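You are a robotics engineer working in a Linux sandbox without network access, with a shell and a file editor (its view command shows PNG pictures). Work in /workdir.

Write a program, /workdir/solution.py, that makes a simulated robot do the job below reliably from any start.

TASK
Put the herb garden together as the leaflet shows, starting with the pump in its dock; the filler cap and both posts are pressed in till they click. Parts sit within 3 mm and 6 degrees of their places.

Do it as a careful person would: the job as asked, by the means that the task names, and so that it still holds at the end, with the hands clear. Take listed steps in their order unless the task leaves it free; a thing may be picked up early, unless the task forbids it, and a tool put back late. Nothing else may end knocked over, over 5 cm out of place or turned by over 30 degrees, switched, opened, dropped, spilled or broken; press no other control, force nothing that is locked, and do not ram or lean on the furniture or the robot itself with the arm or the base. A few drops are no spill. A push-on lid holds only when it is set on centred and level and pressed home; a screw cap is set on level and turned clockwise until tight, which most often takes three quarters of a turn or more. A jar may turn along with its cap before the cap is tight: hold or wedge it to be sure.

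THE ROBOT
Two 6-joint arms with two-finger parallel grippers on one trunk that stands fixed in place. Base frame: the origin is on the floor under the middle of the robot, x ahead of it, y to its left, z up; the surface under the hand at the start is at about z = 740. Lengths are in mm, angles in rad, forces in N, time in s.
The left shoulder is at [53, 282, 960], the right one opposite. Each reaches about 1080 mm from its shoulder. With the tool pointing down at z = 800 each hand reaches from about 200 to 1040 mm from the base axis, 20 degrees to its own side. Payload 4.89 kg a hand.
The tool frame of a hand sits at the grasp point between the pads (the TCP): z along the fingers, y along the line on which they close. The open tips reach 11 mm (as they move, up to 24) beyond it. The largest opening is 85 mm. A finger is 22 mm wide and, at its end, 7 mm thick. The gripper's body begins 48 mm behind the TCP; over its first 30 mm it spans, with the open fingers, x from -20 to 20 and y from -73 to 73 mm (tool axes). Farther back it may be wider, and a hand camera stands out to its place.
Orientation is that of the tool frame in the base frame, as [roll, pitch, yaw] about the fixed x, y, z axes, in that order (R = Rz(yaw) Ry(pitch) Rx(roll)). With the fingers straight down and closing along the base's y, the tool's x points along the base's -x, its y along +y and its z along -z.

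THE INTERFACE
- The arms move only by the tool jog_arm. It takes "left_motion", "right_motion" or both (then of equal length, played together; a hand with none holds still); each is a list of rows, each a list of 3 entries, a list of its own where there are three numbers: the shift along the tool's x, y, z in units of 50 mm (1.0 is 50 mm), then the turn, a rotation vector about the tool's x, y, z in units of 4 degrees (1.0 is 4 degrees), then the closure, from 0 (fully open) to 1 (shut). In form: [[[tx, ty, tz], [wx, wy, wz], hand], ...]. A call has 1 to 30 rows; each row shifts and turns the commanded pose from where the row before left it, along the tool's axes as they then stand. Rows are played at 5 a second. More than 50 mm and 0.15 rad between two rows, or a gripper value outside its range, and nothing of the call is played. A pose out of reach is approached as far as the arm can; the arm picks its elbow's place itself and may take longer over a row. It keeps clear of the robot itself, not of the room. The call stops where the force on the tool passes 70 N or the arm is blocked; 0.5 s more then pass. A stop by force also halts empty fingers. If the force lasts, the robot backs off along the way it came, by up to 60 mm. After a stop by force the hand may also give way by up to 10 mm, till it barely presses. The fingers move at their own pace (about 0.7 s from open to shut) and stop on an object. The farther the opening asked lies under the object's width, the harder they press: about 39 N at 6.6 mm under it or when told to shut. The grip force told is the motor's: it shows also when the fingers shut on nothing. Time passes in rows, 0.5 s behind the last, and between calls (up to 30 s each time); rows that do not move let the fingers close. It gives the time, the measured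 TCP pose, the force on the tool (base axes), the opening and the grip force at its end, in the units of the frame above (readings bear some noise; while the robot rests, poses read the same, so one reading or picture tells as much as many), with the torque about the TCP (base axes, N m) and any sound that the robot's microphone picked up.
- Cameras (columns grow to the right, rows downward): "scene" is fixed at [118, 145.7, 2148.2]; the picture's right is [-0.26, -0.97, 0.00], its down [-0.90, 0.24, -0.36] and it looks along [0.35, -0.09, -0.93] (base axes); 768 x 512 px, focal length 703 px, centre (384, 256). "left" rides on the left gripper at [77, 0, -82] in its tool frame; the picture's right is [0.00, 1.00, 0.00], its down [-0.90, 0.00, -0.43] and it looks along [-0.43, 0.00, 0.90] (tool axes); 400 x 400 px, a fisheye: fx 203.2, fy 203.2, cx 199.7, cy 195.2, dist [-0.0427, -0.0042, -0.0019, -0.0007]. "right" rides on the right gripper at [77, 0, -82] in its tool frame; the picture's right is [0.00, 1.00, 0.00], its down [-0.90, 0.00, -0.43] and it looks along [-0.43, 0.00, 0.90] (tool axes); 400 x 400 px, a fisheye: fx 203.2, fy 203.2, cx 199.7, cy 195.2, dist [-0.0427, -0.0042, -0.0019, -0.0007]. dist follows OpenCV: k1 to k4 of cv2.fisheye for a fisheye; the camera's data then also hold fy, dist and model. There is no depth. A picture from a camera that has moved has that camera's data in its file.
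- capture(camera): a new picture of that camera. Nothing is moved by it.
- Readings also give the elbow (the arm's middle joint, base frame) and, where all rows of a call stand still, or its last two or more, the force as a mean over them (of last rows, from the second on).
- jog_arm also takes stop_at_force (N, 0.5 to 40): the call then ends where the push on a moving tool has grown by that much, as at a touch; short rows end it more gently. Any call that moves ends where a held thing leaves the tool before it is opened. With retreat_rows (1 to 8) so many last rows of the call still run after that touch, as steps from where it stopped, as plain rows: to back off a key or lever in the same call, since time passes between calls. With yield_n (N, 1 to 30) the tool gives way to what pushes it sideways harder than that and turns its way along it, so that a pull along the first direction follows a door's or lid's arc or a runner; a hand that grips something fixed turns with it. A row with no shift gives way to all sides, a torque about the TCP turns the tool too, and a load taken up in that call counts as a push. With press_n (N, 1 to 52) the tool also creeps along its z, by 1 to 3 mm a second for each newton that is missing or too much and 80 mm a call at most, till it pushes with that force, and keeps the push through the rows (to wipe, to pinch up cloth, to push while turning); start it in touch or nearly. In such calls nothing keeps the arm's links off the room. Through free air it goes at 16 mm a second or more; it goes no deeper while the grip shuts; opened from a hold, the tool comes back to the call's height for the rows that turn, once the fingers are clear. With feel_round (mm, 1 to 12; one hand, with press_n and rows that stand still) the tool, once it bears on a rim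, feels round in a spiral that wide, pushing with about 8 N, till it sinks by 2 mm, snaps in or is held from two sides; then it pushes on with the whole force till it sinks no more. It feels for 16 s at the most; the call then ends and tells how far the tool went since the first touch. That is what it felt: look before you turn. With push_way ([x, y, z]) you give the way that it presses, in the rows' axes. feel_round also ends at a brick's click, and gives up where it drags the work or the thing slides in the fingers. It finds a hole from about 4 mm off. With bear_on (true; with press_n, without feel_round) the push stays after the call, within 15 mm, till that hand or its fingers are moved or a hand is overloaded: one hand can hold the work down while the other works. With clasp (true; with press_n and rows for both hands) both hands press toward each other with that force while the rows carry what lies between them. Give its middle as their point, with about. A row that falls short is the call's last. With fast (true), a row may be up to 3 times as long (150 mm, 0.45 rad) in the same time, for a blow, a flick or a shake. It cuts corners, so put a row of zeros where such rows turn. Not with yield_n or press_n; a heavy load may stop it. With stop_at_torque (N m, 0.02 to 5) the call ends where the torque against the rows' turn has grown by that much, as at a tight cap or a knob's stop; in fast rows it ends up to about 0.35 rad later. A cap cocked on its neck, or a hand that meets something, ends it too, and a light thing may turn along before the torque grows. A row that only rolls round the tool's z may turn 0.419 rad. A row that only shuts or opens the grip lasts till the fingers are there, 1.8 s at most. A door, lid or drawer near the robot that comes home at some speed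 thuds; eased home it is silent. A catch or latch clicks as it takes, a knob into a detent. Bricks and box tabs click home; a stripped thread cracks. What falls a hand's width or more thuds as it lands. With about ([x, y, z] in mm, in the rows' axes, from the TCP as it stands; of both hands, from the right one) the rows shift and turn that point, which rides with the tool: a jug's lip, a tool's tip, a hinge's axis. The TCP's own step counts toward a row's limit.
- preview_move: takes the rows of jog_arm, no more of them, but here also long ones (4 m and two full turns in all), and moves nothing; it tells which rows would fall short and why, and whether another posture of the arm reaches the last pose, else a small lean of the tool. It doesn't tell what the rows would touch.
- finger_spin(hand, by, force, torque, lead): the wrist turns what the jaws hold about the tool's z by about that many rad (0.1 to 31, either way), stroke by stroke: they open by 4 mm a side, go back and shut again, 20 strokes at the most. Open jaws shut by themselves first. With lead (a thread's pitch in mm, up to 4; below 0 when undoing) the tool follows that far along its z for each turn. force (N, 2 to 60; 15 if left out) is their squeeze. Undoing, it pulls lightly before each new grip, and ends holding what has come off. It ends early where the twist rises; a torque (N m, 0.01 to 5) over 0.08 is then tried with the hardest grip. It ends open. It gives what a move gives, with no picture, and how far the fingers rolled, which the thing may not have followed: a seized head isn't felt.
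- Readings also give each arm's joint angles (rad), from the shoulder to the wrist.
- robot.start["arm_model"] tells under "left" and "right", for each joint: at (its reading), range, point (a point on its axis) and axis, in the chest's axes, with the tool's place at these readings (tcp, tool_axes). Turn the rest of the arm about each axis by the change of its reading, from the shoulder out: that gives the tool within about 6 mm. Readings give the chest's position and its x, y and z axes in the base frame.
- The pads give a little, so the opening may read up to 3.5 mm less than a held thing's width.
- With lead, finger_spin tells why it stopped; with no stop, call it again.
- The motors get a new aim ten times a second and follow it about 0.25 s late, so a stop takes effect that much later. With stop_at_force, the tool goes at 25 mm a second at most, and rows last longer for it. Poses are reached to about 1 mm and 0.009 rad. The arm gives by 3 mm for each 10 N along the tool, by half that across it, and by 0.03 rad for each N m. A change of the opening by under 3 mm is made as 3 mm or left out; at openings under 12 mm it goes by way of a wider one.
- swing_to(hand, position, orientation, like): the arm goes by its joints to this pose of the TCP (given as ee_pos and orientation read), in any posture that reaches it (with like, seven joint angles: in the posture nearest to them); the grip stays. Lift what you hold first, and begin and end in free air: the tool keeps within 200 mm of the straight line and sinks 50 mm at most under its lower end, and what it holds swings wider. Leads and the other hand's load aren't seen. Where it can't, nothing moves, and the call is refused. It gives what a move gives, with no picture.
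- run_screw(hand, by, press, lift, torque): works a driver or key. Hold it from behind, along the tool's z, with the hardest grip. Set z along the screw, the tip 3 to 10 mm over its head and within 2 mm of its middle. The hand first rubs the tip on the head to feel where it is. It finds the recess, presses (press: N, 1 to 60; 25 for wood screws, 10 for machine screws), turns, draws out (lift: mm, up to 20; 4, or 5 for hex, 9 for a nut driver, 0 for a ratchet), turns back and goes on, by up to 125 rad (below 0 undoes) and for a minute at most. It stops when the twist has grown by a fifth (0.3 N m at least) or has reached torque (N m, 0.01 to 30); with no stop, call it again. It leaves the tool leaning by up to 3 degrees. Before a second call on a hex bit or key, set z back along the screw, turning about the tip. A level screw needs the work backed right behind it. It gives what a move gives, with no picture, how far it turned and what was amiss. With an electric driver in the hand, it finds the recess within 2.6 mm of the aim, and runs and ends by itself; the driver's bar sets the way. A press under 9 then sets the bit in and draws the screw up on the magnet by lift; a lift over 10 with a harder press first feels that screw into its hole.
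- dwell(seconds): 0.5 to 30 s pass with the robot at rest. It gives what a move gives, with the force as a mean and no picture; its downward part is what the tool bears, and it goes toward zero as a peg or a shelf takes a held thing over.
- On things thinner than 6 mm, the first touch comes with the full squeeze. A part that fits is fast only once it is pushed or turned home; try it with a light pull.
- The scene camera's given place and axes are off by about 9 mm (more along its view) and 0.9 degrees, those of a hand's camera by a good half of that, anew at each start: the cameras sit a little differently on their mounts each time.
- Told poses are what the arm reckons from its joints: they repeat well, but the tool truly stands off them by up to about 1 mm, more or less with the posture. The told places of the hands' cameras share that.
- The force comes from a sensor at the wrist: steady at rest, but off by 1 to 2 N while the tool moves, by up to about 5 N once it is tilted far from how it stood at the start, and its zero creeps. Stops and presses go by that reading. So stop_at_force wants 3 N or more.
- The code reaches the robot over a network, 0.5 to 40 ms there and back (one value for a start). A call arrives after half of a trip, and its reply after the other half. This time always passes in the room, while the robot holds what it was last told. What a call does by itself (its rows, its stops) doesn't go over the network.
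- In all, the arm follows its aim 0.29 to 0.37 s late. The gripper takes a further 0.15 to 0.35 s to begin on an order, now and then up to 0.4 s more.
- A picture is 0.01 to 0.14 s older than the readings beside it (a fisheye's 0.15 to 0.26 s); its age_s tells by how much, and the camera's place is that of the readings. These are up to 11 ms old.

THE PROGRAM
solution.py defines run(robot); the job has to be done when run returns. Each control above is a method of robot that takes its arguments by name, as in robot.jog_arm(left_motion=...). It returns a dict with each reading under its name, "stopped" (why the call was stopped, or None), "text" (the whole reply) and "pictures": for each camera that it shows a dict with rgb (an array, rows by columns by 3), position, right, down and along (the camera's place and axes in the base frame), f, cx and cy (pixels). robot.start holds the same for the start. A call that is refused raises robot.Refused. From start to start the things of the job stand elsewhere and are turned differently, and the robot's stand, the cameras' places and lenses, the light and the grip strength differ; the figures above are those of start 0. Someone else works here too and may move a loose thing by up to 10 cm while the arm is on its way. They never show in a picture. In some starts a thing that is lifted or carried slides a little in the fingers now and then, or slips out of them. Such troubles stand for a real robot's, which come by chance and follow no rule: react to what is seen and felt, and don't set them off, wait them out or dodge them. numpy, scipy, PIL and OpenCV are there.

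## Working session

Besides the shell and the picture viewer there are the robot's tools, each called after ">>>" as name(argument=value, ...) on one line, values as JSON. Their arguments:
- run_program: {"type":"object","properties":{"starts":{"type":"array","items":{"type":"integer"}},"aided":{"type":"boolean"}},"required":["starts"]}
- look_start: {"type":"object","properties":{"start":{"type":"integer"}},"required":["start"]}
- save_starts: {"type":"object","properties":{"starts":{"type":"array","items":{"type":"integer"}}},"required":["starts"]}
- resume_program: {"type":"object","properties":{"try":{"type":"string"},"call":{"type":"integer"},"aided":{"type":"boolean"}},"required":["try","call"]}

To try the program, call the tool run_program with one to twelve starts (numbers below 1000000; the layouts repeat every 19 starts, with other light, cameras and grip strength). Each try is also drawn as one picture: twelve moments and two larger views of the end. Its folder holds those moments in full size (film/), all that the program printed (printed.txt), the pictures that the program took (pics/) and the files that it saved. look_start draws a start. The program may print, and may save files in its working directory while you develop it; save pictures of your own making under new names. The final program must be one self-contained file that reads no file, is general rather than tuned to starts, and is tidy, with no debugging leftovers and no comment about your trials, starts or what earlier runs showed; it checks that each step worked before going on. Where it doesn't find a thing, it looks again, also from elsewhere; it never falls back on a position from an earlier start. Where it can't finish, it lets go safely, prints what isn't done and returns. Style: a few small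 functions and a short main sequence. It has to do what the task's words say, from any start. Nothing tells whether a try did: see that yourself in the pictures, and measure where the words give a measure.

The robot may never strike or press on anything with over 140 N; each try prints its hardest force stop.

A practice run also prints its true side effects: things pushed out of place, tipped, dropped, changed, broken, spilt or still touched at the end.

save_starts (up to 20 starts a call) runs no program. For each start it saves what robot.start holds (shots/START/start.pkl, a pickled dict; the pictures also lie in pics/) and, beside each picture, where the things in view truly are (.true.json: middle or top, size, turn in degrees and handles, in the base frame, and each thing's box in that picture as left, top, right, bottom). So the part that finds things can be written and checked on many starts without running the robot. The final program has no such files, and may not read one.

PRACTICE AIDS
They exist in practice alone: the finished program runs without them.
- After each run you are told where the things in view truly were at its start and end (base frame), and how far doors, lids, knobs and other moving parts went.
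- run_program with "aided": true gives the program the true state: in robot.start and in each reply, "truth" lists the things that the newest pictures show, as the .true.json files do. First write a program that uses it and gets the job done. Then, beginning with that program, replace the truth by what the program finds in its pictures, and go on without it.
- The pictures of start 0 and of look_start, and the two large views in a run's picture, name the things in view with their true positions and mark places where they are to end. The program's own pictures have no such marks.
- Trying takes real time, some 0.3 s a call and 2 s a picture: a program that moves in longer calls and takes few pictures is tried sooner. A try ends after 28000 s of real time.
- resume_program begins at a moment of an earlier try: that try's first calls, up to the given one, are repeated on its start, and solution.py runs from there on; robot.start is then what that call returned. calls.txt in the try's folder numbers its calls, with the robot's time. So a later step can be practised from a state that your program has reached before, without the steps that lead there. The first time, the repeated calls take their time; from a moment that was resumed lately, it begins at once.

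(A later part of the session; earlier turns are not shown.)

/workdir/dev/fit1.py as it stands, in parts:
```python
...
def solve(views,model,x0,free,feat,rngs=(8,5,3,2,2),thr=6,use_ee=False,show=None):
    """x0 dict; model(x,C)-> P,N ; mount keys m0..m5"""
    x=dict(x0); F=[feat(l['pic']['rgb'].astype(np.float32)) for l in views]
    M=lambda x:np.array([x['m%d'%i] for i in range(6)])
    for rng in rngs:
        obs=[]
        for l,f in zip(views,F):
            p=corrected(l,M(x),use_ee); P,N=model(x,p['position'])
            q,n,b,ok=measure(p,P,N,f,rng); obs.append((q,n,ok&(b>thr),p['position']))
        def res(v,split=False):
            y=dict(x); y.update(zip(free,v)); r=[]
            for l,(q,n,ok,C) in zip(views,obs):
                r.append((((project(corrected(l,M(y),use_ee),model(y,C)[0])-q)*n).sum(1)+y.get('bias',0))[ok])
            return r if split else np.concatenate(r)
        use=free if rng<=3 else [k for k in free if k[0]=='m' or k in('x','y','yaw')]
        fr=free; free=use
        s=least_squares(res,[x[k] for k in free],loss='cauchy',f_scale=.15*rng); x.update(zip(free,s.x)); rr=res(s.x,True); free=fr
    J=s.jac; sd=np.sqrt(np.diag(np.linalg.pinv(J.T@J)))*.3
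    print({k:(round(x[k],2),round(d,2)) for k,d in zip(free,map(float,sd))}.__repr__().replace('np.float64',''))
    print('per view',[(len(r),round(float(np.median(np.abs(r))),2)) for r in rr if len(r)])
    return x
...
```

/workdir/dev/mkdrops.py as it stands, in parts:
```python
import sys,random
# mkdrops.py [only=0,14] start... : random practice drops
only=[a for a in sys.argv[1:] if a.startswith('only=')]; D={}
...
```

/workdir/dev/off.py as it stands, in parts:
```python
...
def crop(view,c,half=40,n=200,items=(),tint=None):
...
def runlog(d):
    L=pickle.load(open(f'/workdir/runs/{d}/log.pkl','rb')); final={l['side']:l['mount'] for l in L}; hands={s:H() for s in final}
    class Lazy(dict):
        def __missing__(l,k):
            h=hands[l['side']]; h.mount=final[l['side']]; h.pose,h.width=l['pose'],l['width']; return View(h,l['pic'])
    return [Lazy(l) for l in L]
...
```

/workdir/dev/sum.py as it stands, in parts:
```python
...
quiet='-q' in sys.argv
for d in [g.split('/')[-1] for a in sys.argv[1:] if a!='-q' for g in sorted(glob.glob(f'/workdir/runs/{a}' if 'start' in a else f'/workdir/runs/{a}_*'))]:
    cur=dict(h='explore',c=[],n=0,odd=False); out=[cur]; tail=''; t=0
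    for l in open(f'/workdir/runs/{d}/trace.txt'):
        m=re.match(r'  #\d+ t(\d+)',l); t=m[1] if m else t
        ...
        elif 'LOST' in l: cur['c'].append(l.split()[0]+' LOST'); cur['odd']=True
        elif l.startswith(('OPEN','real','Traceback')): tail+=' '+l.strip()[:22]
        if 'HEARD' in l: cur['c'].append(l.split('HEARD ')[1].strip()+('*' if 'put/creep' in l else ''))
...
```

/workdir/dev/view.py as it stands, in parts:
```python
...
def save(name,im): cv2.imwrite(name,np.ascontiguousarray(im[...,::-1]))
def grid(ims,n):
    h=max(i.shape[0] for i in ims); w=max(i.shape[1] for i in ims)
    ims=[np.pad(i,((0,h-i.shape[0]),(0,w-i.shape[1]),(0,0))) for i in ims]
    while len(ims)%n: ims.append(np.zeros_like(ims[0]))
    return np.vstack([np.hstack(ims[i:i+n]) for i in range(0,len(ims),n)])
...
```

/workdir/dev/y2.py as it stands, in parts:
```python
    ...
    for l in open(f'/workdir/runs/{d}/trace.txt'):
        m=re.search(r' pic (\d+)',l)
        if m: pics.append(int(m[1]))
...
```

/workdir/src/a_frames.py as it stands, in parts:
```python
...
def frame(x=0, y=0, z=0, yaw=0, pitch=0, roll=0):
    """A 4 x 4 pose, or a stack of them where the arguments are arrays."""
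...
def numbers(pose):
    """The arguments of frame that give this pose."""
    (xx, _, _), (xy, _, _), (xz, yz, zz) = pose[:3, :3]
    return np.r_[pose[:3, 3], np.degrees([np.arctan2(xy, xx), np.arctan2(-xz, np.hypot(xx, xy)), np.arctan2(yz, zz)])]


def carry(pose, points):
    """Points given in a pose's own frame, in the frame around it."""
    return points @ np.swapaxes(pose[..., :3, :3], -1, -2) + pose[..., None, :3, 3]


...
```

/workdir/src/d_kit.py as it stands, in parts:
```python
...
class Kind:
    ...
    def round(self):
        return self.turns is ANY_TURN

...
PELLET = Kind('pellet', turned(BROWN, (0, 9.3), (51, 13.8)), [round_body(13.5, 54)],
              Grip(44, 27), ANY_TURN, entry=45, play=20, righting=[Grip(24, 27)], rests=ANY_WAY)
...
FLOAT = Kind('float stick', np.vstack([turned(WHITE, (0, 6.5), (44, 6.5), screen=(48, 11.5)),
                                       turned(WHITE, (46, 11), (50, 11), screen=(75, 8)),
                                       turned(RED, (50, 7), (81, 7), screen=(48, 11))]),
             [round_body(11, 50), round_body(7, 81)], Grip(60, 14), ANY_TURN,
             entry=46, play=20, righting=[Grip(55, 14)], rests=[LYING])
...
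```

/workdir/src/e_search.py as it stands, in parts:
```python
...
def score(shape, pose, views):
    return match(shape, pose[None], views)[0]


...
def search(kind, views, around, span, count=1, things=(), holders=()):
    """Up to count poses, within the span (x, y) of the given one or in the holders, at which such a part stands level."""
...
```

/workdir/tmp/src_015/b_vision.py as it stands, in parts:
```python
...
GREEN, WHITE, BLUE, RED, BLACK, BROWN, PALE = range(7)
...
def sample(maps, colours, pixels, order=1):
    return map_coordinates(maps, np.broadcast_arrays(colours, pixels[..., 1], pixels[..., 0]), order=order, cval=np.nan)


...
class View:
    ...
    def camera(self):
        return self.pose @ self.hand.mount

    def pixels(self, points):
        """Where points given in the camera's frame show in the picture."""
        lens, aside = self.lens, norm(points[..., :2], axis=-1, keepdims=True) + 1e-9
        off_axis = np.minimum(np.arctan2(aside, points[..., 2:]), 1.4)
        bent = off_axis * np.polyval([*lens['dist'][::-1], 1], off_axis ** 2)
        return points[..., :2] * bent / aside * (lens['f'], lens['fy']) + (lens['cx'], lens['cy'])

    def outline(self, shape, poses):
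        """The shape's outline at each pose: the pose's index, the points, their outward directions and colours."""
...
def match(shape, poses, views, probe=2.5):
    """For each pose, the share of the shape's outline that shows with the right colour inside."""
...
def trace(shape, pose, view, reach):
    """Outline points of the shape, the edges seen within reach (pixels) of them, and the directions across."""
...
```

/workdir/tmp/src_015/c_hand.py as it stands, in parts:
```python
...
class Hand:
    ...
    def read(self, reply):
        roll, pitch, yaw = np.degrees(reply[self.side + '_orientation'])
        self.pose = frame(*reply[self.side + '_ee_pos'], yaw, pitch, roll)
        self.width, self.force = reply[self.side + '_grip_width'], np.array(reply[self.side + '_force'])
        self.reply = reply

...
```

>>> run_program(starts=[38,41,42,46,48,53], aided=true)

```text
start 38: the program ran to its end; ended at 2604 s after 800 calls; force stops 0; side effects: none; picture: runs/016_start38/film.png
truly, at the start (base frame, mm): water pump middle [565.0, 415.0, 769.0], turned 3.0 degrees; grow deck middle [702.0, 249.0, 760.0], turned 3.0 degrees; grow basket middle [571.0, -220.0, 768.0], turned 114.0 degrees; peat pellet middle [597.0, -336.0, 771.0], turned -92.0 degrees; sprout dome middle [594.0, -424.0, 761.0], turned -92.0 degrees; grow basket middle [680.0, -251.0, 768.0], turned -92.0 degrees; peat pellet middle [677.0, -339.0, 771.0], turned -92.0 degrees; sprout dome middle [674.0, -427.0, 761.0], turned -92.0 degrees; grow basket middle [753.0, -270.0, 768.0], turned 92.0 degrees; peat pellet middle [727.0, -351.0, 771.0], turned 152.0 degrees; sprout dome middle [754.0, -429.0, 761.0], turned -92.0 degrees; grow basket middle [818.0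, -233.0, 768.0], turned -51.0 degrees; peat pellet middle [841.0, -372.0, 771.0], turned -104.0 degrees; sprout dome middle [837.0, -448.0, 761.0], turned -111.0 degrees; float stick middle [704.0, 421.0, 784.0], turned -87.0 degrees; light bar middle [697.0, 367.0, 752.0], turned 3.0 degrees
truly, at the end (base frame, mm): grow deck middle [745.0, -13.0, 816.0], turned -90.0 degrees; grow basket middle [768.0, 70.0, 801.0], turned 144.0 degrees; peat pellet middle [768.0, 70.0, 807.0], turned -24.0 degrees; sprout dome middle [768.0, 70.0, 833.0], turned 69.0 degrees; grow basket middle [767.0, 14.0, 801.0], turned -33.0 degrees; peat pellet middle [766.0, 14.0, 807.0], turned -30.0 degrees; sprout dome middle [773.0, 19.0, 838.0], turned -8.0 degrees; grow basket middle [768.0, -41.0, 801.0], turned 152.0 degrees; peat pellet middle [768.0, -41.0, 807.0], turned -107.0 degrees; sprout dome middle [754.0, -429.0, 761.0], turned -92.0 degrees; grow basket middle [767.0, -97.0, 801.0], turned 61.0 degrees; peat pellet middle [769.0, -97.0, 807.0], turned 47.0 degrees; sprout dome middle [837.0, -448.0, 761.0], turned -111.0 degrees; float stick middle [704.0, 421.0, 784.0], turned -87.0 degrees; light bar middle [697.0, 367.0, 752.0], turned 3.0 degrees; filler cap middle [637.0, 418.0, 756.0], turned -87.0 degrees

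start 41: the program ran to its end; ended at 2662 s after 882 calls; force stops 0; side effects: none; picture: runs/016_start41/film.png
truly, at the start (base frame, mm): water pump middle [555.0, 526.0, 769.0], turned -1.0 degrees; grow deck middle [683.0, 352.0, 760.0], turned -1.0 degrees; grow basket middle [592.0, -199.0, 768.0], turned -108.0 degrees; peat pellet middle [556.0, -273.0, 771.0], turned -159.0 degrees; sprout dome middle [625.0, -268.0, 761.0], turned -164.0 degrees; grow basket middle [661.0, -191.0, 768.0], turned 130.0 degrees; peat pellet middle [690.0, -257.0, 771.0], turned -70.0 degrees; sprout dome middle [665.0, -339.0, 761.0], turned -86.0 degrees; grow basket middle [801.0, -190.0, 768.0], turned -1.0 degrees; peat pellet middle [740.0, -272.0, 771.0], turned -176.0 degrees; sprout dome middle [756.0, -359.0, 761.0], turned -68.0 degrees; grow basket middle [812.0, -121.0, 768.0], turned 94.0 degrees; peat pellet middle [820.0, -241.0, 771.0], turned -86.0 degrees; sprout dome middle [825.0, -329.0, 761.0], turned -86.0 degrees; float stick middle [722.0, 516.0, 784.0], turned -89.0 degrees; light bar middle [684.0, 471.0, 752.0], turned -1.0 degrees
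truly, at the end (base frame, mm): grow deck middle [744.0, 87.0, 816.0], turned -90.0 degrees; grow basket middle [767.0, 171.0, 801.0], turned -61.0 degrees; peat pellet middle [767.0, 170.0, 807.0], turned -109.0 degrees; sprout dome middle [767.0, 171.0, 833.0], turned -96.0 degrees; grow basket middle [767.0, 115.0, 801.0], turned -169.0 degrees; peat pellet middle [766.0, 114.0, 807.0], turned 1.0 degrees; sprout dome middle [664.0, -335.0, 761.0], turned -81.0 degrees; grow basket middle [765.0, 60.0, 801.0], turned 98.0 degrees; peat pellet middle [766.0, 59.0, 807.0], turned 12.0 degrees; sprout dome middle [765.0, 60.0, 833.0], turned 147.0 degrees; grow basket middle [767.0, 3.0, 801.0], turned -137.0 degrees; peat pellet middle [766.0, 3.0, 807.0], turned -7.0 degrees; sprout dome middle [767.0, 3.0, 833.0], turned 115.0 degrees; float stick middle [707.0, 187.0, 808.0], turned 106.0 degrees; light bar middle [783.0, 280.0, 760.0], turned 9.0 degrees; filler cap middle [708.0, -13.0, 819.0], turned -162.0 degrees

start 42: the program ran to its end; ended at 2530 s after 809 calls; force stops 0; side effects: garden filler on the floor; picture: runs/016_start42/film.png
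truly, at the start (base frame, mm): water pump middle [605.0, 340.0, 769.0], turned 4.0 degrees; grow deck middle [745.0, 177.0, 760.0], turned 4.0 degrees; grow basket middle [624.0, -392.0, 768.0], turned -118.0 degrees; peat pellet middle [659.0, -468.0, 771.0], turned 79.0 degrees; sprout dome middle [640.0, -529.0, 761.0], turned -90.0 degrees; grow basket middle [735.0, -329.0, 768.0], turned -81.0 degrees; peat pellet middle [756.0, -463.0, 771.0], turned 173.0 degrees; sprout dome middle [720.0, -529.0, 761.0], turned -90.0 degrees; grow basket middle [800.0, -353.0, 768.0], turned -90.0 degrees; peat pellet middle [824.0, -440.0, 771.0], turned -143.0 degrees; sprout dome middle [800.0, -529.0, 761.0], turned -90.0 degrees; grow basket middle [864.0, -319.0, 768.0], turned -165.0 degrees; peat pellet middle [882.0, -415.0, 771.0], turned -27.0 degrees; sprout dome middle [880.0, -529.0, 761.0], turned -90.0 degrees; float stick middle [770.0, 356.0, 784.0], turned -113.0 degrees; light bar middle [738.0, 296.0, 752.0], turned 4.0 degrees
truly, at the end (base frame, mm): grow deck middle [795.0, -113.0, 816.0], turned -90.0 degrees; grow basket middle [817.0, -28.0, 801.0], turned -5.0 degrees; peat pellet middle [817.0, -28.0, 807.0], turned 121.0 degrees; sprout dome middle [817.0, -28.0, 833.0], turned -4.0 degrees; grow basket middle [817.0, -84.0, 801.0], turned 19.0 degrees; peat pellet middle [817.0, -85.0, 807.0], turned 105.0 degrees; sprout dome middle [817.0, -84.0, 833.0], turned -1.0 degrees; grow basket middle [817.0, -141.0, 801.0], turned -40.0 degrees; peat pellet middle [818.0, -141.0, 807.0], turned -53.0 degrees; sprout dome middle [816.0, -141.0, 833.0], turned 145.0 degrees; grow basket middle [818.0, -197.0, 801.0], turned -55.0 degrees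; peat pellet middle [818.0, -195.0, 807.0], turned 34.0 degrees; sprout dome middle [818.0, -196.0, 833.0], turned 41.0 degrees; float stick middle [764.0, 136.0, 784.0], turned -109.0 degrees; light bar middle [738.0, 296.0, 752.0], turned 4.0 degrees; filler cap middle [182.0, -275.0, 13.0], turned 93.0 degrees

start 46: the program ran to its end; ended at 3849 s after 1202 calls; force stops 0; side effects: none; picture: runs/016_start46/film.png
truly, at the start (base frame, mm): water pump middle [680.0, 424.0, 769.0], turned 0.0 degrees; grow deck middle [810.0, 252.0, 760.0], turned 0.0 degrees; grow basket middle [697.0, -234.0, 768.0], turned 114.0 degrees; peat pellet middle [625.0, -275.0, 767.0], turned -102.0 degrees; sprout dome middle [688.0, -402.0, 761.0], turned 99.0 degrees; grow basket middle [780.0, -220.0, 768.0], turned 165.0 degrees; peat pellet middle [784.0, -361.0, 771.0], turned -139.0 degrees; sprout dome middle [778.0, -448.0, 761.0], turned -6.0 degrees; grow basket middle [850.0, -253.0, 768.0], turned -90.0 degrees; peat pellet middle [885.0, -311.0, 771.0], turned 18.0 degrees; sprout dome middle [853.0, -414.0, 761.0], turned -18.0 degrees; grow basket middle [930.0, -253.0, 768.0], turned -90.0 degrees; peat pellet middle [939.0, -303.0, 771.0], turned 103.0 degrees; sprout dome middle [944.0, -417.0, 761.0], turned 116.0 degrees; float stick middle [820.0, 424.0, 784.0], turned -90.0 degrees; light bar middle [810.0, 371.0, 752.0], turned 0.0 degrees
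truly, at the end (base frame, mm): water pump middle [753.0, 91.0, 760.0], turned 131.0 degrees; grow deck middle [846.0, -14.0, 816.0], turned -90.0 degrees; grow basket middle [867.0, 70.0, 801.0], turned -95.0 degrees; peat pellet middle [867.0, 68.0, 807.0], turned -148.0 degrees; sprout dome middle [695.0, 58.0, 762.0], turned 91.0 degrees; grow basket middle [868.0, 13.0, 801.0], turned 176.0 degrees; peat pellet middle [867.0, 13.0, 807.0], turned -79.0 degrees; sprout dome middle [868.0, 13.0, 833.0], turned 112.0 degrees; grow basket middle [867.0, -42.0, 801.0], turned -19.0 degrees; peat pellet middle [867.0, -41.0, 807.0], turned 67.0 degrees; sprout dome middle [867.0, -42.0, 833.0], turned 54.0 degrees; grow basket middle [868.0, -98.0, 801.0], turned 10.0 degrees; peat pellet middle [867.0, -97.0, 807.0], turned -167.0 degrees; sprout dome middle [868.0, -98.0, 833.0], turned -134.0 degrees; float stick middle [810.0, 86.0, 808.0], turned 20.0 degrees; light bar middle [868.0, -15.0, 971.0], turned -90.0 degrees

start 48: the program ran to its end; ended at 2830 s after 889 calls; force stops 0; side effects: none; picture: runs/016_start48/film.png
truly, at the start (base frame, mm): water pump middle [672.0, 419.0, 769.0], turned 4.0 degrees; grow deck middle [815.0, 257.0, 760.0], turned 4.0 degrees; grow basket middle [727.0, -290.0, 768.0], turned 93.0 degrees; peat pellet middle [731.0, -343.0, 771.0], turned 63.0 degrees; sprout dome middle [688.0, -423.0, 761.0], turned 147.0 degrees; grow basket middle [794.0, -229.0, 768.0], turned -111.0 degrees; peat pellet middle [797.0, -322.0, 771.0], turned -122.0 degrees; sprout dome middle [789.0, -435.0, 761.0], turned -89.0 degrees; grow basket middle [866.0, -257.0, 768.0], turned -89.0 degrees; peat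 pellet middle [844.0, -464.0, 771.0], turned 102.0 degrees; sprout dome middle [874.0, -401.0, 761.0], turned 23.0 degrees; grow basket middle [946.0, -256.0, 768.0], turned -89.0 degrees; peat pellet middle [946.0, -312.0, 771.0], turned -94.0 degrees; sprout dome middle [949.0, -431.0, 761.0], turned -89.0 degrees; float stick middle [832.0, 448.0, 784.0], turned 47.0 degrees; light bar middle [806.0, 376.0, 752.0], turned 4.0 degrees
truly, at the end (base frame, mm): grow deck middle [846.0, -13.0, 816.0], turned -90.0 degrees; grow basket middle [868.0, 71.0, 801.0], turned -177.0 degrees; peat pellet middle [868.0, 71.0, 807.0], turned 103.0 degrees; sprout dome middle [867.0, 71.0, 833.0], turned -149.0 degrees; grow basket middle [867.0, 15.0, 801.0], turned -92.0 degrees; peat pellet middle [866.0, 13.0, 807.0], turned -15.0 degrees; sprout dome middle [867.0, 14.0, 833.0], turned 16.0 degrees; grow basket middle [868.0, -41.0, 801.0], turned -95.0 degrees; peat pellet middle [868.0, -42.0, 807.0], turned -150.0 degrees; sprout dome middle [868.0, -41.0, 833.0], turned -168.0 degrees; grow basket middle [868.0, -96.0, 801.0], turned -79.0 degrees; peat pellet middle [868.0, -97.0, 807.0], turned -44.0 degrees; sprout dome middle [868.0, -96.0, 833.0], turned 29.0 degrees; float stick middle [809.0, 87.0, 808.0], turned 63.0 degrees; light bar middle [806.0, 371.0, 752.0], turned 3.0 degrees; filler cap middle [810.0, -113.0, 819.0], turned -104.0 degrees

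start 53: the program ran to its end; ended at 2952 s after 926 calls; force stops 0; side effects: none; picture: runs/016_start53/film.png
truly, at the start (base frame, mm): water pump middle [618.0, 440.0, 769.0], turned 1.0 degrees; grow deck middle [750.0, 270.0, 760.0], turned 1.0 degrees; grow basket middle [658.0, -265.0, 768.0], turned 104.0 degrees; peat pellet middle [836.0, -497.0, 767.0], turned -7.0 degrees; sprout dome middle [644.0, -428.0, 761.0], turned -90.0 degrees; grow basket middle [729.0, -234.0, 768.0], turned 47.0 degrees; peat pellet middle [748.0, -312.0, 771.0], turned 155.0 degrees; sprout dome middle [724.0, -429.0, 761.0], turned -90.0 degrees; grow basket middle [809.0, -276.0, 768.0], turned -47.0 degrees; peat pellet middle [805.0, -341.0, 771.0], turned -90.0 degrees; sprout dome middle [804.0, -429.0, 761.0], turned -90.0 degrees; grow basket middle [887.0, -231.0, 768.0], turned 100.0 degrees; peat pellet middle [885.0, -342.0, 771.0], turned -90.0 degrees; sprout dome middle [884.0, -430.0, 761.0], turned -90.0 degrees; float stick middle [737.0, 442.0, 784.0], turned -119.0 degrees; light bar middle [748.0, 389.0, 752.0], turned 1.0 degrees
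truly, at the end (base frame, mm): grow deck middle [795.0, -14.0, 816.0], turned -90.0 degrees; grow basket middle [818.0, 71.0, 801.0], turned 114.0 degrees; peat pellet middle [816.0, -41.0, 807.0], turned 32.0 degrees; sprout dome middle [818.0, 71.0, 833.0], turned -18.0 degrees; grow basket middle [818.0, 14.0, 801.0], turned 137.0 degrees; peat pellet middle [818.0, 70.0, 807.0], turned -135.0 degrees; sprout dome middle [724.0, -429.0, 761.0], turned -90.0 degrees; grow basket middle [816.0, -42.0, 801.0], turned -147.0 degrees; peat pellet middle [816.0, 14.0, 807.0], turned -40.0 degrees; sprout dome middle [817.0, 13.0, 833.0], turned 6.0 degrees; grow basket middle [816.0, -98.0, 801.0], turned 169.0 degrees; peat pellet middle [885.0, -342.0, 771.0], turned -90.0 degrees; sprout dome middle [884.0, -430.0, 761.0], turned -90.0 degrees; float stick middle [760.0, 86.0, 808.0], turned 139.0 degrees; light bar middle [817.0, -14.0, 971.0], turned -90.0 degrees; filler cap middle [758.0, -113.0, 819.0], turned -154.0 degrees
```

```bash
cd /workdir && cat > dev/dr.py <<'Q'
import sys,re,glob
# dr.py RUN : one line per troubled step with finds, takes and troubles
for d in [g for a in sys.argv[1:] for g in sorted(glob.glob(f'/workdir/runs/{a}' if 'start' in a else f'/workdir/runs/{a}_*'))]:
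    print('==',d.split('/')[-1]); cur=None; items=[]; pic=0; nf=0
    def flush():
        if any(i.startswith('!') for i in items): print(f'{cur}:',' '.join(items)[:1100])
    for l in open(d+'/trace.txt'):
        m=re.search(r' pic (\d+)',l); pic=m[1] if m else pic
        if l.startswith('STEP'):
            s=' '.join(l.split()[1:3])
            if s!=cur: flush(); cur=s; items=[]
        elif l.startswith('TROUBLE'):
            t=re.sub(r'^TROUBLE \w+ (the )?','',l.strip()) if 'SKIP' not in l else 'SKIP'
            items.append('!DROP' if 'practice' in t else '!'+t[:60]+';')
        elif l.startswith('FIND'):
            m=re.match(r'FIND (.*?) \[(.*?)\] tilt (\d+) m([\d.]+) (true-est \[(.*?)\] tilt (\d+))?',l)
            e=f" e{sum(float(x)**2 for x in m[6].split())**.5:.0f}/{m[7]}°" if m[5] else ''
            items.append(f"F{nf}({m[1][:4]} {','.join(str(round(float(x))) for x in m[2].split())} {m[3]}° m{m[4]}{e})"); nf+=1
        elif l.startswith('TAKE'): w=l.split(); items.append(f'{w[-5][0]}{w[-3]}')
        elif l.startswith('INSTALL'): items.append('OK')
        elif l.startswith(('Traceback','OPEN','real')): items.append('!'+l.strip()[:40])
    flush()
Q
python dev/dr.py 016
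```

```text
== 016_start38
0 pump: l10 !DROP F0(pump 564,414,768 0° m0.89 e1/0°) l10 OK
5 basket: !basket slipped out of the fingers; F1(bask 820,-233,767 0° m0.97 e1/0°) r0 !DROP F2(bask 819,-234,766 0° m0.99 e2/0°) r0 OK
9 pellet: r10 !DROP F3(pell 840,-373,772 0° m1.06 e1/0°) r10 OK
10 dome: r10 !DROP F4(dome 595,-452,762 0° m0.94 e2/0°) r10 OK
11 dome: r20 !dome does not go home; F5(pell 777,-88,863 27° m0.51 e57/0°) F6(dome 773,18,836 14° m0.85 e2/15°)
7 pellet: !no hand can bring the pellet to its seat; !basket was not found; !basket was not found; !basket was not found; F7(bask 769,-100,850 67° m0.43 e49/0°) F8(pell 774,-84,855 29° m0.45 e50/0°)
3 basket: !no hand can bring the basket to its seat; !basket was not found; !basket was not found; !basket was not found; !OPEN [3, 7, 11, 12, 13, 14, 15, 16, 17,  !real 2479.937796354294 cpu 721.189140225
== 016_start41
0 pump: !right hand has no free way; l0 !DROP F0(pump 619,348,782 0° m0.92 e0/0°) l0 OK
1 deck: l0 !deck slipped out of the fingers; F1(deck 725,198,824 0° m0.86 e0/0°) l0 OK
5 basket: r0 !DROP F2(bask 812,-121,768 0° m0.97 e1/0°) r0 OK
8 pellet: r10 !DROP F3(pell 740,-271,770 0° m1.06 e1/0°) r10 OK
11 dome: r20 !dome slipped out of the fingers; !right arm refused to move: row 1 steps farther than a row ca; !right hand has no free way; !right arm refused to move: row 1 steps farther than a row ca; !right arm refused to move: row 1 steps farther than a row ca; !SKIP;
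13 dome: !right hand has no free way; r20 OK
14 filler: l0 !DROP F4(fill 655,322,755 0° m0.81) l0 OK
15 float: l10 !DROP F5(floa 730,537,756 80° m0.64 e0/82°) !float stick slipped out of the fingers; F6(floa 794,597,751 85° m0.75 e1/85°) !float stick slipped out of the fingers; F7(floa 902,631,749 85° m0.80 e2/85°) l90 F8(floa 596,158,749 85° m0.80 e2/85°) l50 OK
16 post: l10 !DROP F9(post 760,525,826 0° m0.81) l10 !post slipped out of the fingers; F10(post 757,250,820 14° m0.68) l10 OK
18 light: !light bar is not where it was; F11(ligh 681,420,751 0° m1.04 e1/0°) l0 !DROP !light bar was not found; F12(ligh 784,281,759 0° m0.78 e1/0°) !no hand can bring the light bar to its seat; F13(ligh 784,281,759 0° m1.02 e1/0°) !no hand can bring the light bar to its seat; !SKIP; !OPEN [] !real 2518.647439479828 cpu 672.435375405
== 016_start42
0 pump: l0 !DROP F0(pump 640,11,765 0° m1.01 e0/0°) r0 OK
1 deck: l10 !DROP F1(deck 746,177,760 0° m1.02 e0/0°) l20 OK
2 basket: r0 !DROP F2(bask 624,-392,767 0° m1.01 e1/0°) r0 OK
6 pellet: r10 !DROP F3(pell 659,-468,772 0° m0.96 e1/0°) r10 OK
12 dome: r10 !DROP F4(dome 820,-531,764 0° m0.79 e3/0°) r10 OK
14 filler: l20 !DROP !filler cap was not found; !filler cap was not found; !filler cap was not found; !filler cap was not found; !SKIP;
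15 float: l10 !DROP F5(floa 764,137,782 0° m0.77 e2/0°) !float stick is not where it was; F6(floa 764,137,782 0° m0.81 e2/0°) !float stick is not where it was; F7(floa 764,137,783 0° m0.80 e2/0°) !float stick is not where it was; F8(floa 764,137,782 0° m0.82 e2/0°) !float stick is not where it was; !SKIP;
16 post: l40 !DROP F9(post 852,71,755 97° m0.73) !no hand can bring the post to its seat; F10(post 853,71,755 97° m0.71) !no hand can bring the post to its seat; F11(post 853,70,756 99° m0.74) !no hand can bring the post to its seat; F12(post 853,71,755 97° m0.71) !no hand can bring the post to its seat; !SKIP;
17 post: l10 OK !OPEN [] !real 2507.8413043022156 cpu 695.83637156
== 016_start46
0 pump: l0 !DROP F0(pump 751,97,760 91° m0.78 e1/90°) !fingers did not get the pump; F1(pump 750,97,760 93° m0.80 e1/90°) !fingers did not get the pump; F2(pump 751,95,761 95° m0.68 e2/90°) !fingers met something beside the pump; F3(pump 751,96,759 92° m0.75 e2/90°) !fingers did not get the pump; !SKIP;
1 deck: !deck slipped out of the fingers; F4(deck 809,251,760 0° m0.98 e2/0°) l0 OK
2 basket: r20 !DROP F5(bask 745,-257,760 78° m0.62 e2/77°) r100 F6(bask 695,-88,756 76° m0.85 e2/77°) r40 OK
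6 pellet: r20 !pellet slipped out of the fingers; F7(pell 653,-214,759 101° m0.98 e2/99°) !no hand can bring the pellet to its seat; F8(pell 653,-214,759 96° m0.97 e2/99°) r110 F9(pell 696,-84,752 77° m0.54 e1/84°) r50 l10 OK
9 pellet: r10 !DROP F10(pell 939,-304,770 0° m0.97 e1/0°) r10 OK
10 dome: r20 !DROP F11(dome 688,-402,764 0° m0.86 e3/0°) !dome slipped out of the fingers; F12(dome 613,-482,762 108° m0.60 e6/180°) !dome is not where it was; !dome was not found; F13(dome 610,-484,756 179° m0.61 e1/180°) r120 F14(dome 693,55,759 89° m0.66 e5/90°) !fingers did not get the dome; !SKIP;
12 dome: r10 !dome slipped out of the fingers; F15(dome 757,-243,767 92° m0.87 e1/90°) r90 F16(dome 699,-79,760 83° m0.61 e5/90°) !fingers did not get the dome; F17(dome 709,-83,760 102° m0.63 e4/90°) r60 OK
14 filler: l20 !filler cap slipped out of the fingers; F18(fill 751,423,757 0° m0.77) l20 OK
15 float: l0 !DROP F19(floa 771,307,753 84° m0.74 e3/85°) l70 OK
16 post: l40 !DROP F20(post 885,423,826 0° m0.79) l40 OK
18 light: !light bar slipped out of the fingers; F21(ligh 809,355,752 0° m1.02 e2/0°) l30 !DROP F22(ligh 831,247,755 0° m1.00 e2/3°) l40 !light bar slipped out of the fingers; F23(ligh 830,243,756 0° m1.03 e2/3°) l30 OK !OPEN [] !real 3556.3728137016296 cpu 997.88929578
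== 016_start48
0 pump: l0 !DROP F0(pump 672,418,768 0° m0.88 e1/0°) l0 r0 OK
4 basket: r10 !DROP F1(bask 866,-223,768 0° m1.01 e0/0°) r10 OK
7 pellet: r20 !DROP F2(pell 803,-281,772 0° m1.06 e1/0°) r20 OK
12 dome: r10 !DROP F3(dome 872,-41,816 45° m0.52 e58/0°) !no hand can bring the dome to its seat; F4(dome 873,-41,815 50° m0.44 e58/0°) !no hand can bring the dome to its seat; F5(dome 873,-146,843 62° m0.53 e13/0°) !dome is not where it was; F6(dome 867,-146,829 73° m0.84 e4/0°) r80 F7(dome 698,-83,757 0° m0.81 e1/0°) r10 OK
14 filler: l20 !DROP F8(fill 648,416,756 0° m0.80) l20 OK
15 float: l10 !DROP F9(floa 831,448,783 0° m0.97 e1/0°) l10 OK
16 post: l40 !DROP !post was not found; F10(post 856,413,751 90° m0.55) !no hand can bring the post to its seat; F11(post 846,413,752 90° m0.56) !no hand can bring the post to its seat; F12(post 857,413,751 90° m0.53) !no hand can bring the post to its seat; !SKIP;
17 post: l10 OK !OPEN [] !real 2629.096672296524 cpu 671.882645736
== 016_start53
0 pump: l20 !DROP F1(pump 612,448,770 0° m0.90 e1/0°) l20 OK
3 basket: r10 !DROP F2(bask 729,-232,768 0° m0.97 e1/0°) r10 OK
8 pellet: r30 !pellet does not sit right; F3(pell 814,-44,809 15° m0.77 e6/0°) !pellet is not where it was; F4(bask 818,-93,847 146° m0.46 e46/0°) F5(pell 821,-39,809 13° m0.81 e5/0°)
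4 basket: !no hand can bring the basket to its seat; F6(bask 817,-120,845 0° m0.56 e50/0°) !basket is not where it was; F7(bask 818,-90,847 31° m0.57 e46/0°) !basket is not where it was; F8(bask 816,-98,851 153° m0.60 e50/0°) !no hand can bring the basket to its seat; F9(bask 816,-89,842 148° m0.43 e42/0°) !fingers did not get the basket; !SKIP;
9 pellet: !no hand can bring the pellet to its seat; F10(pell 820,-42,808 12° m0.79 e5/0°) !no hand can bring the pellet to its seat; F11(pell 821,-41,810 15° m0.80 e6/0°) !no hand can bring the pellet to its seat; F12(pell 821,-42,809 12° m0.85 e5/0°) !no hand can bring the pellet to its seat; F13(pell 820,-41,808 10° m0.67 e4/0°) !no hand can bring the pellet to its seat; !SKIP;
14 filler: !filler cap slipped out of the fingers; F14(fill 689,440,756 0° m0.84) l10 !DROP F15(fill 620,147,753 0° m0.85) l10 OK
15 float: l0 !DROP F16(floa 739,442,783 0° m0.95 e1/0°) l0 OK
17 post: l0 !DROP F17(post 837,217,826 0° m0.63) l0 OK
18 light: l30 OK !OPEN [] !real 2673.9184086322784 cpu 732.20999984
```

```bash
cd /workdir
python dev/sum.py 016_start38 | sed -n 14,22p | cut -c1-250; awk '/^STEP 11/{f=1} f{print} /TROUBLE/{if(f)exit}' runs/016_start38/trace.txt | cut -c1-230;  awk '/^STEP 8/{f=1} f{print} /TROUBLE/{if(f)exit}' runs/016_start53/trace.txt | cut -c1-230
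```

```text
5 basket@215 m0.98(0.8,0.) p0.90(-0.1,0.1)e(-0.7,1.4) r0w38/20 n1[-0.1 0.2 -1.5] p0.98(1.,0.3)e(-1.6,1.)
6 pellet@230 m0.93(0.1,0.6) p1.00(0.6,0.7)e(-0.1,0.4) r10w27/27 n1[-0.5 0. 1.] p1.00(-0.2,-0.9)e(-0.4,0.6)
7 pellet@245 m0.98(0.1,0.5) p1.00(0.3,0.5)e(-0.2,0.4) r10w27/28 n1[-0.5 -0.5 -0.1] p0.99(-1.2,-1.)e(-0.9,0.8)
8 pellet@260 m0.98(1.,-0.1) p1.00(-0.9,-0.1)e(-0.2,1.4) r0w27/29 n1[0. 0.1 1.] p0.99(-0.3,0.4)e(-0.1,1.)
9 pellet@275 m0.98(1.,0.6) p1.00(-1.8,0.3)e(0.1,1.) r10w27/29 thud !! install the pellet was let go for practice lost['pellet'] 
      FIND pellet [ 839.9 -372.9 771.7] tilt 0 m1.06 true-est [-0.9 0.9 -0.7] tilt 0
9 pellet@308 m0.98(1.1,0.1) p1.00(0.1,0.3)e(-1.,0.6) r10w27/30 n1[1.3 0.3 1.1] p0.98(1.2,0.4)e(-0.,0.8)
10 dome@323 m0.90(0.2,0.3) p0.98(-0.3,1.1)e(0.2,0.2) r10w45/24 thud !! install the dome was let go for practice lost['dome'] 
      FIND dome [ 595.3 -451.7 761.7] tilt 0 m0.94 true-est [-0.3 1.7 -0.7] tilt 0
STEP 11 dome at call 373
  #374 t988 l look_at/travel/move n20 [ 369.8  401.1 1079.    -0.3   -0.2   -0. ] lag[-0.2  1.1 -1. ] w0.0 F[ 0.4  0.3 -0.3]   
  #375 t993 r look_at/travel/move n24 [770.9 105.  885.5  89.3 -10.3  -0. ] lag[ 0.4 -0.3  1. ] w85.0 F[ 0.1 -0.7  0.5]   
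  #376 pic 106
LOCATE dome mate [768.2  14.1 777.  -90.6] moved [0.3 0.6 0.  0.  0.  0. ] m0.97 
  #377 t997 r look_at/travel/move n16 [ 715.9 -360.6  826.9   59.9   -0.1   -0. ] lag[ 0.6 -0.7  1. ] w85.0 F[0.1 0.  0.4]   
  #378 pic 107
LOCATE dome part [ 674.1 -427.7  744.     0. ] moved [0.  0.3 0.  0.  0.  0. ] m0.89 true-est [-0.1  0.7 -0.5] tilt 0
  #379 t1002 r take/travel/move n22 [ 671.8 -426.3  812.8  -29.9  -20.     0.3] lag[ 0.8 -0.5  0.5] w55.4 F[-0.3  0.9  1. ]   
  #380 t1005 r bring/take/creep n11 [ 671.9 -426.3  778.1  -29.9  -20.     0.2] lag[ 0.9 -0.5 -0. ] w55.4 F[-0.5  0.9  1.2]   
  #381 t1007 r bring/take/grip n1 [ 671.8 -426.3  778.4  -29.9  -20.     0.1] lag[ 0.6 -0.3  0.3] w42.5 F[-0.3  0.9  1.1]   
  #382 t1009 r bring/take/move n9 [ 671.2 -426.   929.8  -29.9  -19.9    0.1] lag[-0.2  0.1 -0.2] w42.5 F[-0.3  1.1  0.4] HELD [ 673.5 -427.3  895.4] true-est [-0.5  1.3  0.1] tilt 0  
TAKE dome w45 right pitch 20 plan 31
  #383 t1014 r put/travel/move n23 [767.5  11.6 883.5  59.2 -19.9  -0.1] lag[ 0.7 -0.2 -1.2] w42.5 F[-0.4 -0.1  1.4] HELD [768.9  13.8 849.1] true-est [0.1 2.1 0.4] tilt 0  
  #384 t1016 r put/lower/move n4 [767.6  11.7 876.7  59.2 -19.9  -0.1] lag[ 0.8 -0.1 -1. ] w42.5 F[-0.2 -0.1  1.5] HELD [769.   13.9 842.3] true-est [0.  2.  0.2] tilt 0  
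  #385 t1020 r put/lower/creep n26 [767.9  12.  857.   59.2 -19.9  -0.1] lag[ 1.9  0.  14.3] w42.5 F[ 0.1 -0.2  2.8] HELD [769.3  14.2 822.6] true-est [-0.3  2.7 -0.1] tilt 4 STOP touch 
LOWER dome foot-goal [1.1 0.1 7.3]
  #386 t1022 r bring/put/grip n1 [767.9  12.  857.   59.2 -19.9  -0.1] lag[ 0. -0.  0.] w55.4 F[-0.3 -0.2  1.5]   
  #387 t1023 r bring/put/move n4 [767.5  11.9 898.5  59.2 -19.9  -0.1] lag[-0.4 -0.1 -0.1] w55.4 F[-0.4 -0.1  1.1]   
  #388 t1026 r push_home/travel/move n7 [767.7  14.5 889.   59.7  -0.    0.1] lag[-0.5  0.4 -0.3] w0.0 F[ 0.3  0.1 -0.1]   
  #389 t1029 r install/push_home/creep n25 [767.   14.2 880.2  59.7  -0.    0.1] lag[-1.2  0.1 13.4] w0.0 F[ 0.  -0.2  2. ]  STOP touch 
  #390 t1030 r install/push_home/move n3 [768.1  13.8 913.9  59.2  -0.1   0.1] lag[-0.1 -0.3 -0.4] w0.0 F[ 0.1  0.1 -0.1]   
TROUBLE push_home the dome does not go home
STEP 8 pellet at call 275
  #276 t800 r look_at/travel/move n17 [872.3  19.4 891.6  49.8 -19.8   0.3] lag[ 0.2  0.1 -0.3] w85.1 F[-0.9  1.5  0.4]   
  #277 pic 86
LOCATE pellet mate [817.  -39.8 777.  -90.4] moved [-0.6  0.9  0.   0.   0.   0. ] m0.95 
  #278 t804 r look_at/travel/move n16 [ 860.3 -434.4  824.4   70.1   19.9   -0.1] lag[-0.2  0.1 -0.4] w85.1 F[ 0.4 -1.4  0. ]   
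  #279 pic 87
LOCATE pellet part [ 836.3 -496.8  740.     0. ] moved [1.4 0.4 0.  0.  0.  0. ] m0.72 true-est [-0.3 -0.2  0. ] tilt 0
  #280 t811 r take/travel/move n30 [ 564.  -431.9  849.   -52.4  -21.    -0. ] lag[-0.2  1.  -0.8] w36.7 F[-0.2 -0.5  0.2]   
  #281 t814 r take/travel/move n15 [ 834.5 -489.9  829.6  -80.1  -30.1    0.2] lag[-0.7  0.7 -0.2] w36.7 F[ 0.1 -1.5 -0.1]   
  #282 t816 r bring/take/creep n7 [ 834.3 -491.   810.4  -80.1  -30.1    0.2] lag[-0.9 -0.4  0.4] w36.7 F[ 0.5 -1.5  0.3]   
  #283 t818 r bring/take/grip n1 [ 834.3 -491.   810.5  -80.1  -30.1    0.2] lag[-0.6 -0.3  0.3] w26.4 F[-0.1 -1.3  0.7]   
  #284 t820 r bring/take/move n7 [ 834.  -490.8  929.9  -80.1  -30.1    0.2] lag[-0.7 -0.  -0.1] w26.4 F[ 0.1 -1.3 -0.6] HELD [ 835.3 -496.7  859.4] true-est [ 0.8 -0.2  0.6] tilt 1  
TAKE pellet w27 right pitch 30 plan 37
  #285 t825 r put/travel/move n23 [812.5 -36.2 910.9 -40.6 -29.9   0.1] lag[ 0.2 -0.3  0.4] w26.4 F[-0.3 -0.3  0.2] HELD [817.  -39.9 840.4] true-est [-0.1  0.   0.6] tilt 1  
  #286 t826 r put/lower/move n4 [812.4 -36.  903.9 -40.6 -29.9   0.1] lag[ 0.1 -0.1  0.4] w26.4 F[-0.5 -0.4  0.4] HELD [816.9 -39.7 833.4] true-est [ 0.  -0.2  0.6] tilt 1  
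  #287 t833 r put/lower/creep n30 [812.4 -35.4 849.9 -40.7 -30.1   0.2] lag[0.1 0.5 6.4] w26.4 F[-1.2  0.   1.7] HELD [817.2 -39.2 779.4] true-est [-0.1  0.2  0.6] tilt 0 STOP touch 
LOWER pellet foot-goal [ 0.2  0.7 -0.6]
  #288 t834 r bring/put/grip n1 [812.3 -35.4 849.8 -40.7 -30.1   0.2] lag[-0.1  0.  -0.1] w37.2 F[-1.  -0.4  0.3]   
  #289 t835 r bring/put/move n3 [812.7 -35.8 884.9 -40.7 -30.1   0.2] lag[ 0.3 -0.4  0.1] w37.2 F[-0.2 -0.1 -0.7]   
  #290 t838 r look_at/travel/move n10 [ 845.6 -126.7  883.7  -70.5  -10.2   -0.1] lag[0.4 0.2 0.3] w85.1 F[-0.2  0.4  0. ]   
  #291 pic 88
LOCATE pellet part [817.4 -39.8 780.   39.6] moved [0.4 0.1 0.  0.  0.  0. ] m-0.17 true-est [-0.4  0.8  0. ] tilt 0
TROUBLE install the pellet does not sit right
```

```bash
cd /workdir && cat dev/w1.py; cat > /tmp/q.py <<'Q'
exec(open('/workdir/dev/off.py').read())
L=runlog('016_start53'); ims=[]
for i in (80,83,86,88):
    l=L[i]; n,part,p0,p=l['confirm']; v=l['view']; c=(p@frame(z=50))[:3,3]
    ims+=[crop(v,c,35,220,[(PELLET.shape,p)]),crop(v,c,35,220,[],(BROWN,1,100))]
    u=v.pixels(carry(inv(v.camera()),c[None]))[0].astype(int); print(i,n,part,v.lens['rgb'][u[1]-3:u[1]+4,u[0]-3:u[0]+4].mean((0,1)))
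L=runlog('016_start42')
for i,l in enumerate(L):
    if l.get('confirm',[0])[0]=='float stick' and l['confirm'][1] and len(ims)<12:
        n,part,p0,p=l['confirm']; v=l['view']; c=(p@frame(z=50))[:3,3]; print(i,numbers(p0),numbers(p),score(FLOAT.shape,p,[v])); ims+=[crop(v,c,35,220,[(FLOAT.shape,p)]),crop(v,c,35,220)]
save('/tmp/a.png',grid(ims,4))
Q
OMP_NUM_THREADS=1 python /tmp/q.py
```

```text
exec(open('/workdir/dev/off.py').read())
# w1.py RUN first-pic count x y z half : crops of consecutive pictures about a point
ims=[]; a=sys.argv[1:]
while a:
    L=runlog(a[0]); i,n=int(a[1]),int(a[2]); c=list(map(float,a[3:6]))
    for j in range(i,i+n):
        im=crop(L[j]['view'],c,float(a[6]),260); cv2.putText(im,f'{j}',(5,15),0,.5,(255,255,0),1); ims.append(im)
    a=a[7:]
save('/tmp/a.png',grid(ims,min(6,len(ims))))
80 pellet False [3.92 3.2  3.04]
83 pellet False [3.29 3.08 2.22]
86 pellet False [24.61 18.69 14.82]
88 pellet True [57.1  37.1  24.78]
177 [770.46 354.63 744.     0.    -0.     0.  ] [770.85 356.33 744.     0.    -0.     0.  ] 0.4992337066347086
188 [ 764.3   136.63  741.81 -144.88   -0.      0.  ] [ 764.44  136.42  741.81 -144.88   -0.      0.  ] 0.35537076835012027
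```

View /tmp/a.png

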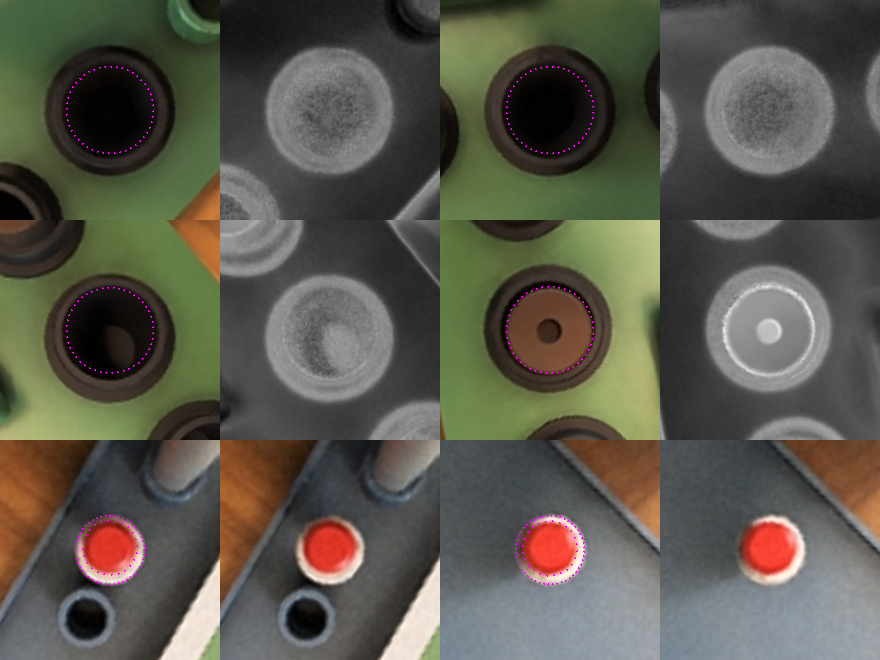

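```bash
cd /workdir && cat > /tmp/q.py <<'Q'
exec(open('/workdir/dev/off.py').read())
L=runlog('016_start42')
for i in (177,188):
    l=L[i]; n,part,p0,p=l['confirm']; v=l['view']
    _,P,O,C=v.outline(FLOAT.shape,p[None]); px=v.pixels(carry(inv(v.camera())@p,(P[:,None]+O[:,None]*np.array([[-2.5],[2.5]])).reshape(-1,3))).reshape(-1,2,2)
    a,b=sample(v.tints,C[:,None],px).T
    for key in sorted(set(zip(C,P[:,2].round()))):
        m=(C==key[0])&(P[:,2].round()==key[1]); print(i,key,m.sum(),a[m].mean().round(),b[m].mean().round())
Q
OMP_NUM_THREADS=1 python /tmp/q.py | sed 's/np.float64//g'; grep -n "no free way\|refused" -B3 -A3 runs/016_start41/trace.txt | cut -c1-330 | head -40
```

```text
177 ((1.0), (50.0)) 48 103.0 66.0
177 ((3.0), (81.0)) 24 81.0 1.0
188 ((1.0), (50.0)) 48 110.0 102.0
188 ((3.0), (81.0)) 24 88.0 0.0
56-    tray [ 699.7 -249.2  740.     3.7] -
57-EXPLORE 
58-STEP 0 pump at call 32
59:TROUBLE locate the right hand has no free way
60:Looking again, as the right hand has no free way.
61-  #33 t99 r run/let_go/grip n1 [ 814.4 -212.7  949.9   25.1    0.2    0.1] lag[-0.2  0.2 -0.1] w85.0 F[-1.   0.5  0.5]   
62-  #34 t101 r run/let_go/move n4 [ 814.5 -212.8 1009.3   25.1   -0.    -0. ] lag[-0.   0.1 -0.6] w85.0 F[-0.5  0.   0.5]   
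63-  #35 t107 r look_at/travel/move n27 [ 755.5  107.1  917.9 -120.1   -0.1    0.2] lag[-0.8  0.3  0.8] w85.0 F[-1.   0.5  0. ]   
--
524-  #371 pic 106
525-  #372 t999 r look_at/travel/move n30 [ 424.6 -385.   890.5   11.7  -30.6    0. ] lag[-264.5  -48.2   -0.7] w84.7 F[-1.2  1.5  0. ]   
526-  #372 t999 r look_at/travel/move n2 [ 424.6 -385.   890.5   11.7  -30.6    0. ] lag[-264.5  -48.2   -0.7] w84.7 F[-1.2  1.5  0. ]   
527:TROUBLE find the right arm refused to move: row 1 steps farther than a row can; nothing moved
528:Looking again, as the right arm refused to move: row 1 steps farther than a row can; nothing moved.
529-  #373 t1000 r run/let_go/grip n1 [ 424.6 -385.   890.4   11.8  -30.5   -0. ] lag[ 0.   0.  -0.1] w84.7 F[-1.3  1.4 -0.2]   
530-  #374 t1001 r run/let_go/move n4 [ 424.  -384.5  950.3   11.8  -30.5   -0. ] lag[-0.6  0.5 -0.2] w84.7 F[-1.6  1.6  0.2]   
531-  #375 t1006 r look_at/travel/move n22 [744.   79.4 977.3 -89.8   9.9  -0.2] lag[-0.3  0.5 -1.9] w84.7 F[-1.9 -0.8  0.5]   
--
537-INSPECT [743.9  87.  740.  -89.8] lost ['dome']
538-  #381 t1022 r look_at/travel/move n20 [ 812.2 -256.2  893.7   30.    20.     0.2] lag[ 0.2  0.  -0.3] w84.7 F[-0.6 -1.2  0.2]   
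539-  #382 pic 110
540:TROUBLE find the right hand has no free way
541:Looking again, as the right hand has no free way.
542-  #383 t1023 r run/let_go/grip n1 [ 812.1 -256.2  893.7   30.    20.     0.2] lag[ 0.1  0.  -0.2] w84.7 F[-0.4 -1.   0.5]   
543-  #384 t1024 r run/let_go/move n4 [ 811.9 -255.7  952.9   30.    20.     0.2] lag[-0.2  0.5 -1. ] w84.7 F[ 0.  -0.3 -0.5]   
544-  #385 t1030 r look_at/travel/move n25 [ 739.3   79.8  978.1 -119.8   10.1    0. ] lag[-0.8 -0.1 -1.1] w84.7 F[-1.5  0.2  0.9]   
--
552-  #392 pic 114
553-  #393 t1048 r look_at/travel/move n30 [ 371.  -398.9  960.9    2.1  -28.5    0.1] lag[-269.4  -58.5   -0.7] w84.7 F[-1.5  2.2  0.1]   
554-  #393 t1048 r look_at/travel/move n1 [ 371.  -398.9  960.9    2.1  -28.5    0.1] lag[-269.4  -58.5   -0.7] w84.7 F[-1.5  2.2  0.1]   
555:TROUBLE find the right arm refused to move: row 1 steps farther than a row can; nothing moved
556:Looking again, as the right arm refused to move: row 1 steps farther than a row can; nothing moved.
557-  #394 t1049 r run/let_go/grip n1 [ 371.  -398.9  960.9    2.2  -28.5   -0. ] lag[0. 0. 0.] w84.7 F[-1.2  2.1  0.1]   
558-  #395 t1050 r run/let_go/move n4 [ 370.3 -398.3  971.9    2.2  -28.6   -0.1] lag[ -0.7   0.6 -49. ] w84.7 F[-1.6  1.1  0.1]   
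559-  #396 t1051 r run/let_go/move n4 [ 370.4 -398.4  977.4    2.2  -28.6   -0.1] lag[ -0.6   0.5 -43.5] w84.7 F[-1.4  1.2 -0.4]   
--
569-  #405 pic 118
570-  #406 t1075 r look_at/travel/move n30 [ 371.  -398.3  960.8    1.9  -28.8    0.2] lag[-269.4  -57.9   -0.8] w84.7 F[-1.5  1.9 -1.1]   
571-  #406 t1075 r look_at/travel/move n1 [ 371.  -398.3  960.8    1.9  -28.8    0.2] lag[-269.4  -57.9   -0.8] w84.7 F[-1.5  1.9 -1.1]   
572:TROUBLE find the right arm refused to move: row 1 steps farther than a row can; nothing moved
```

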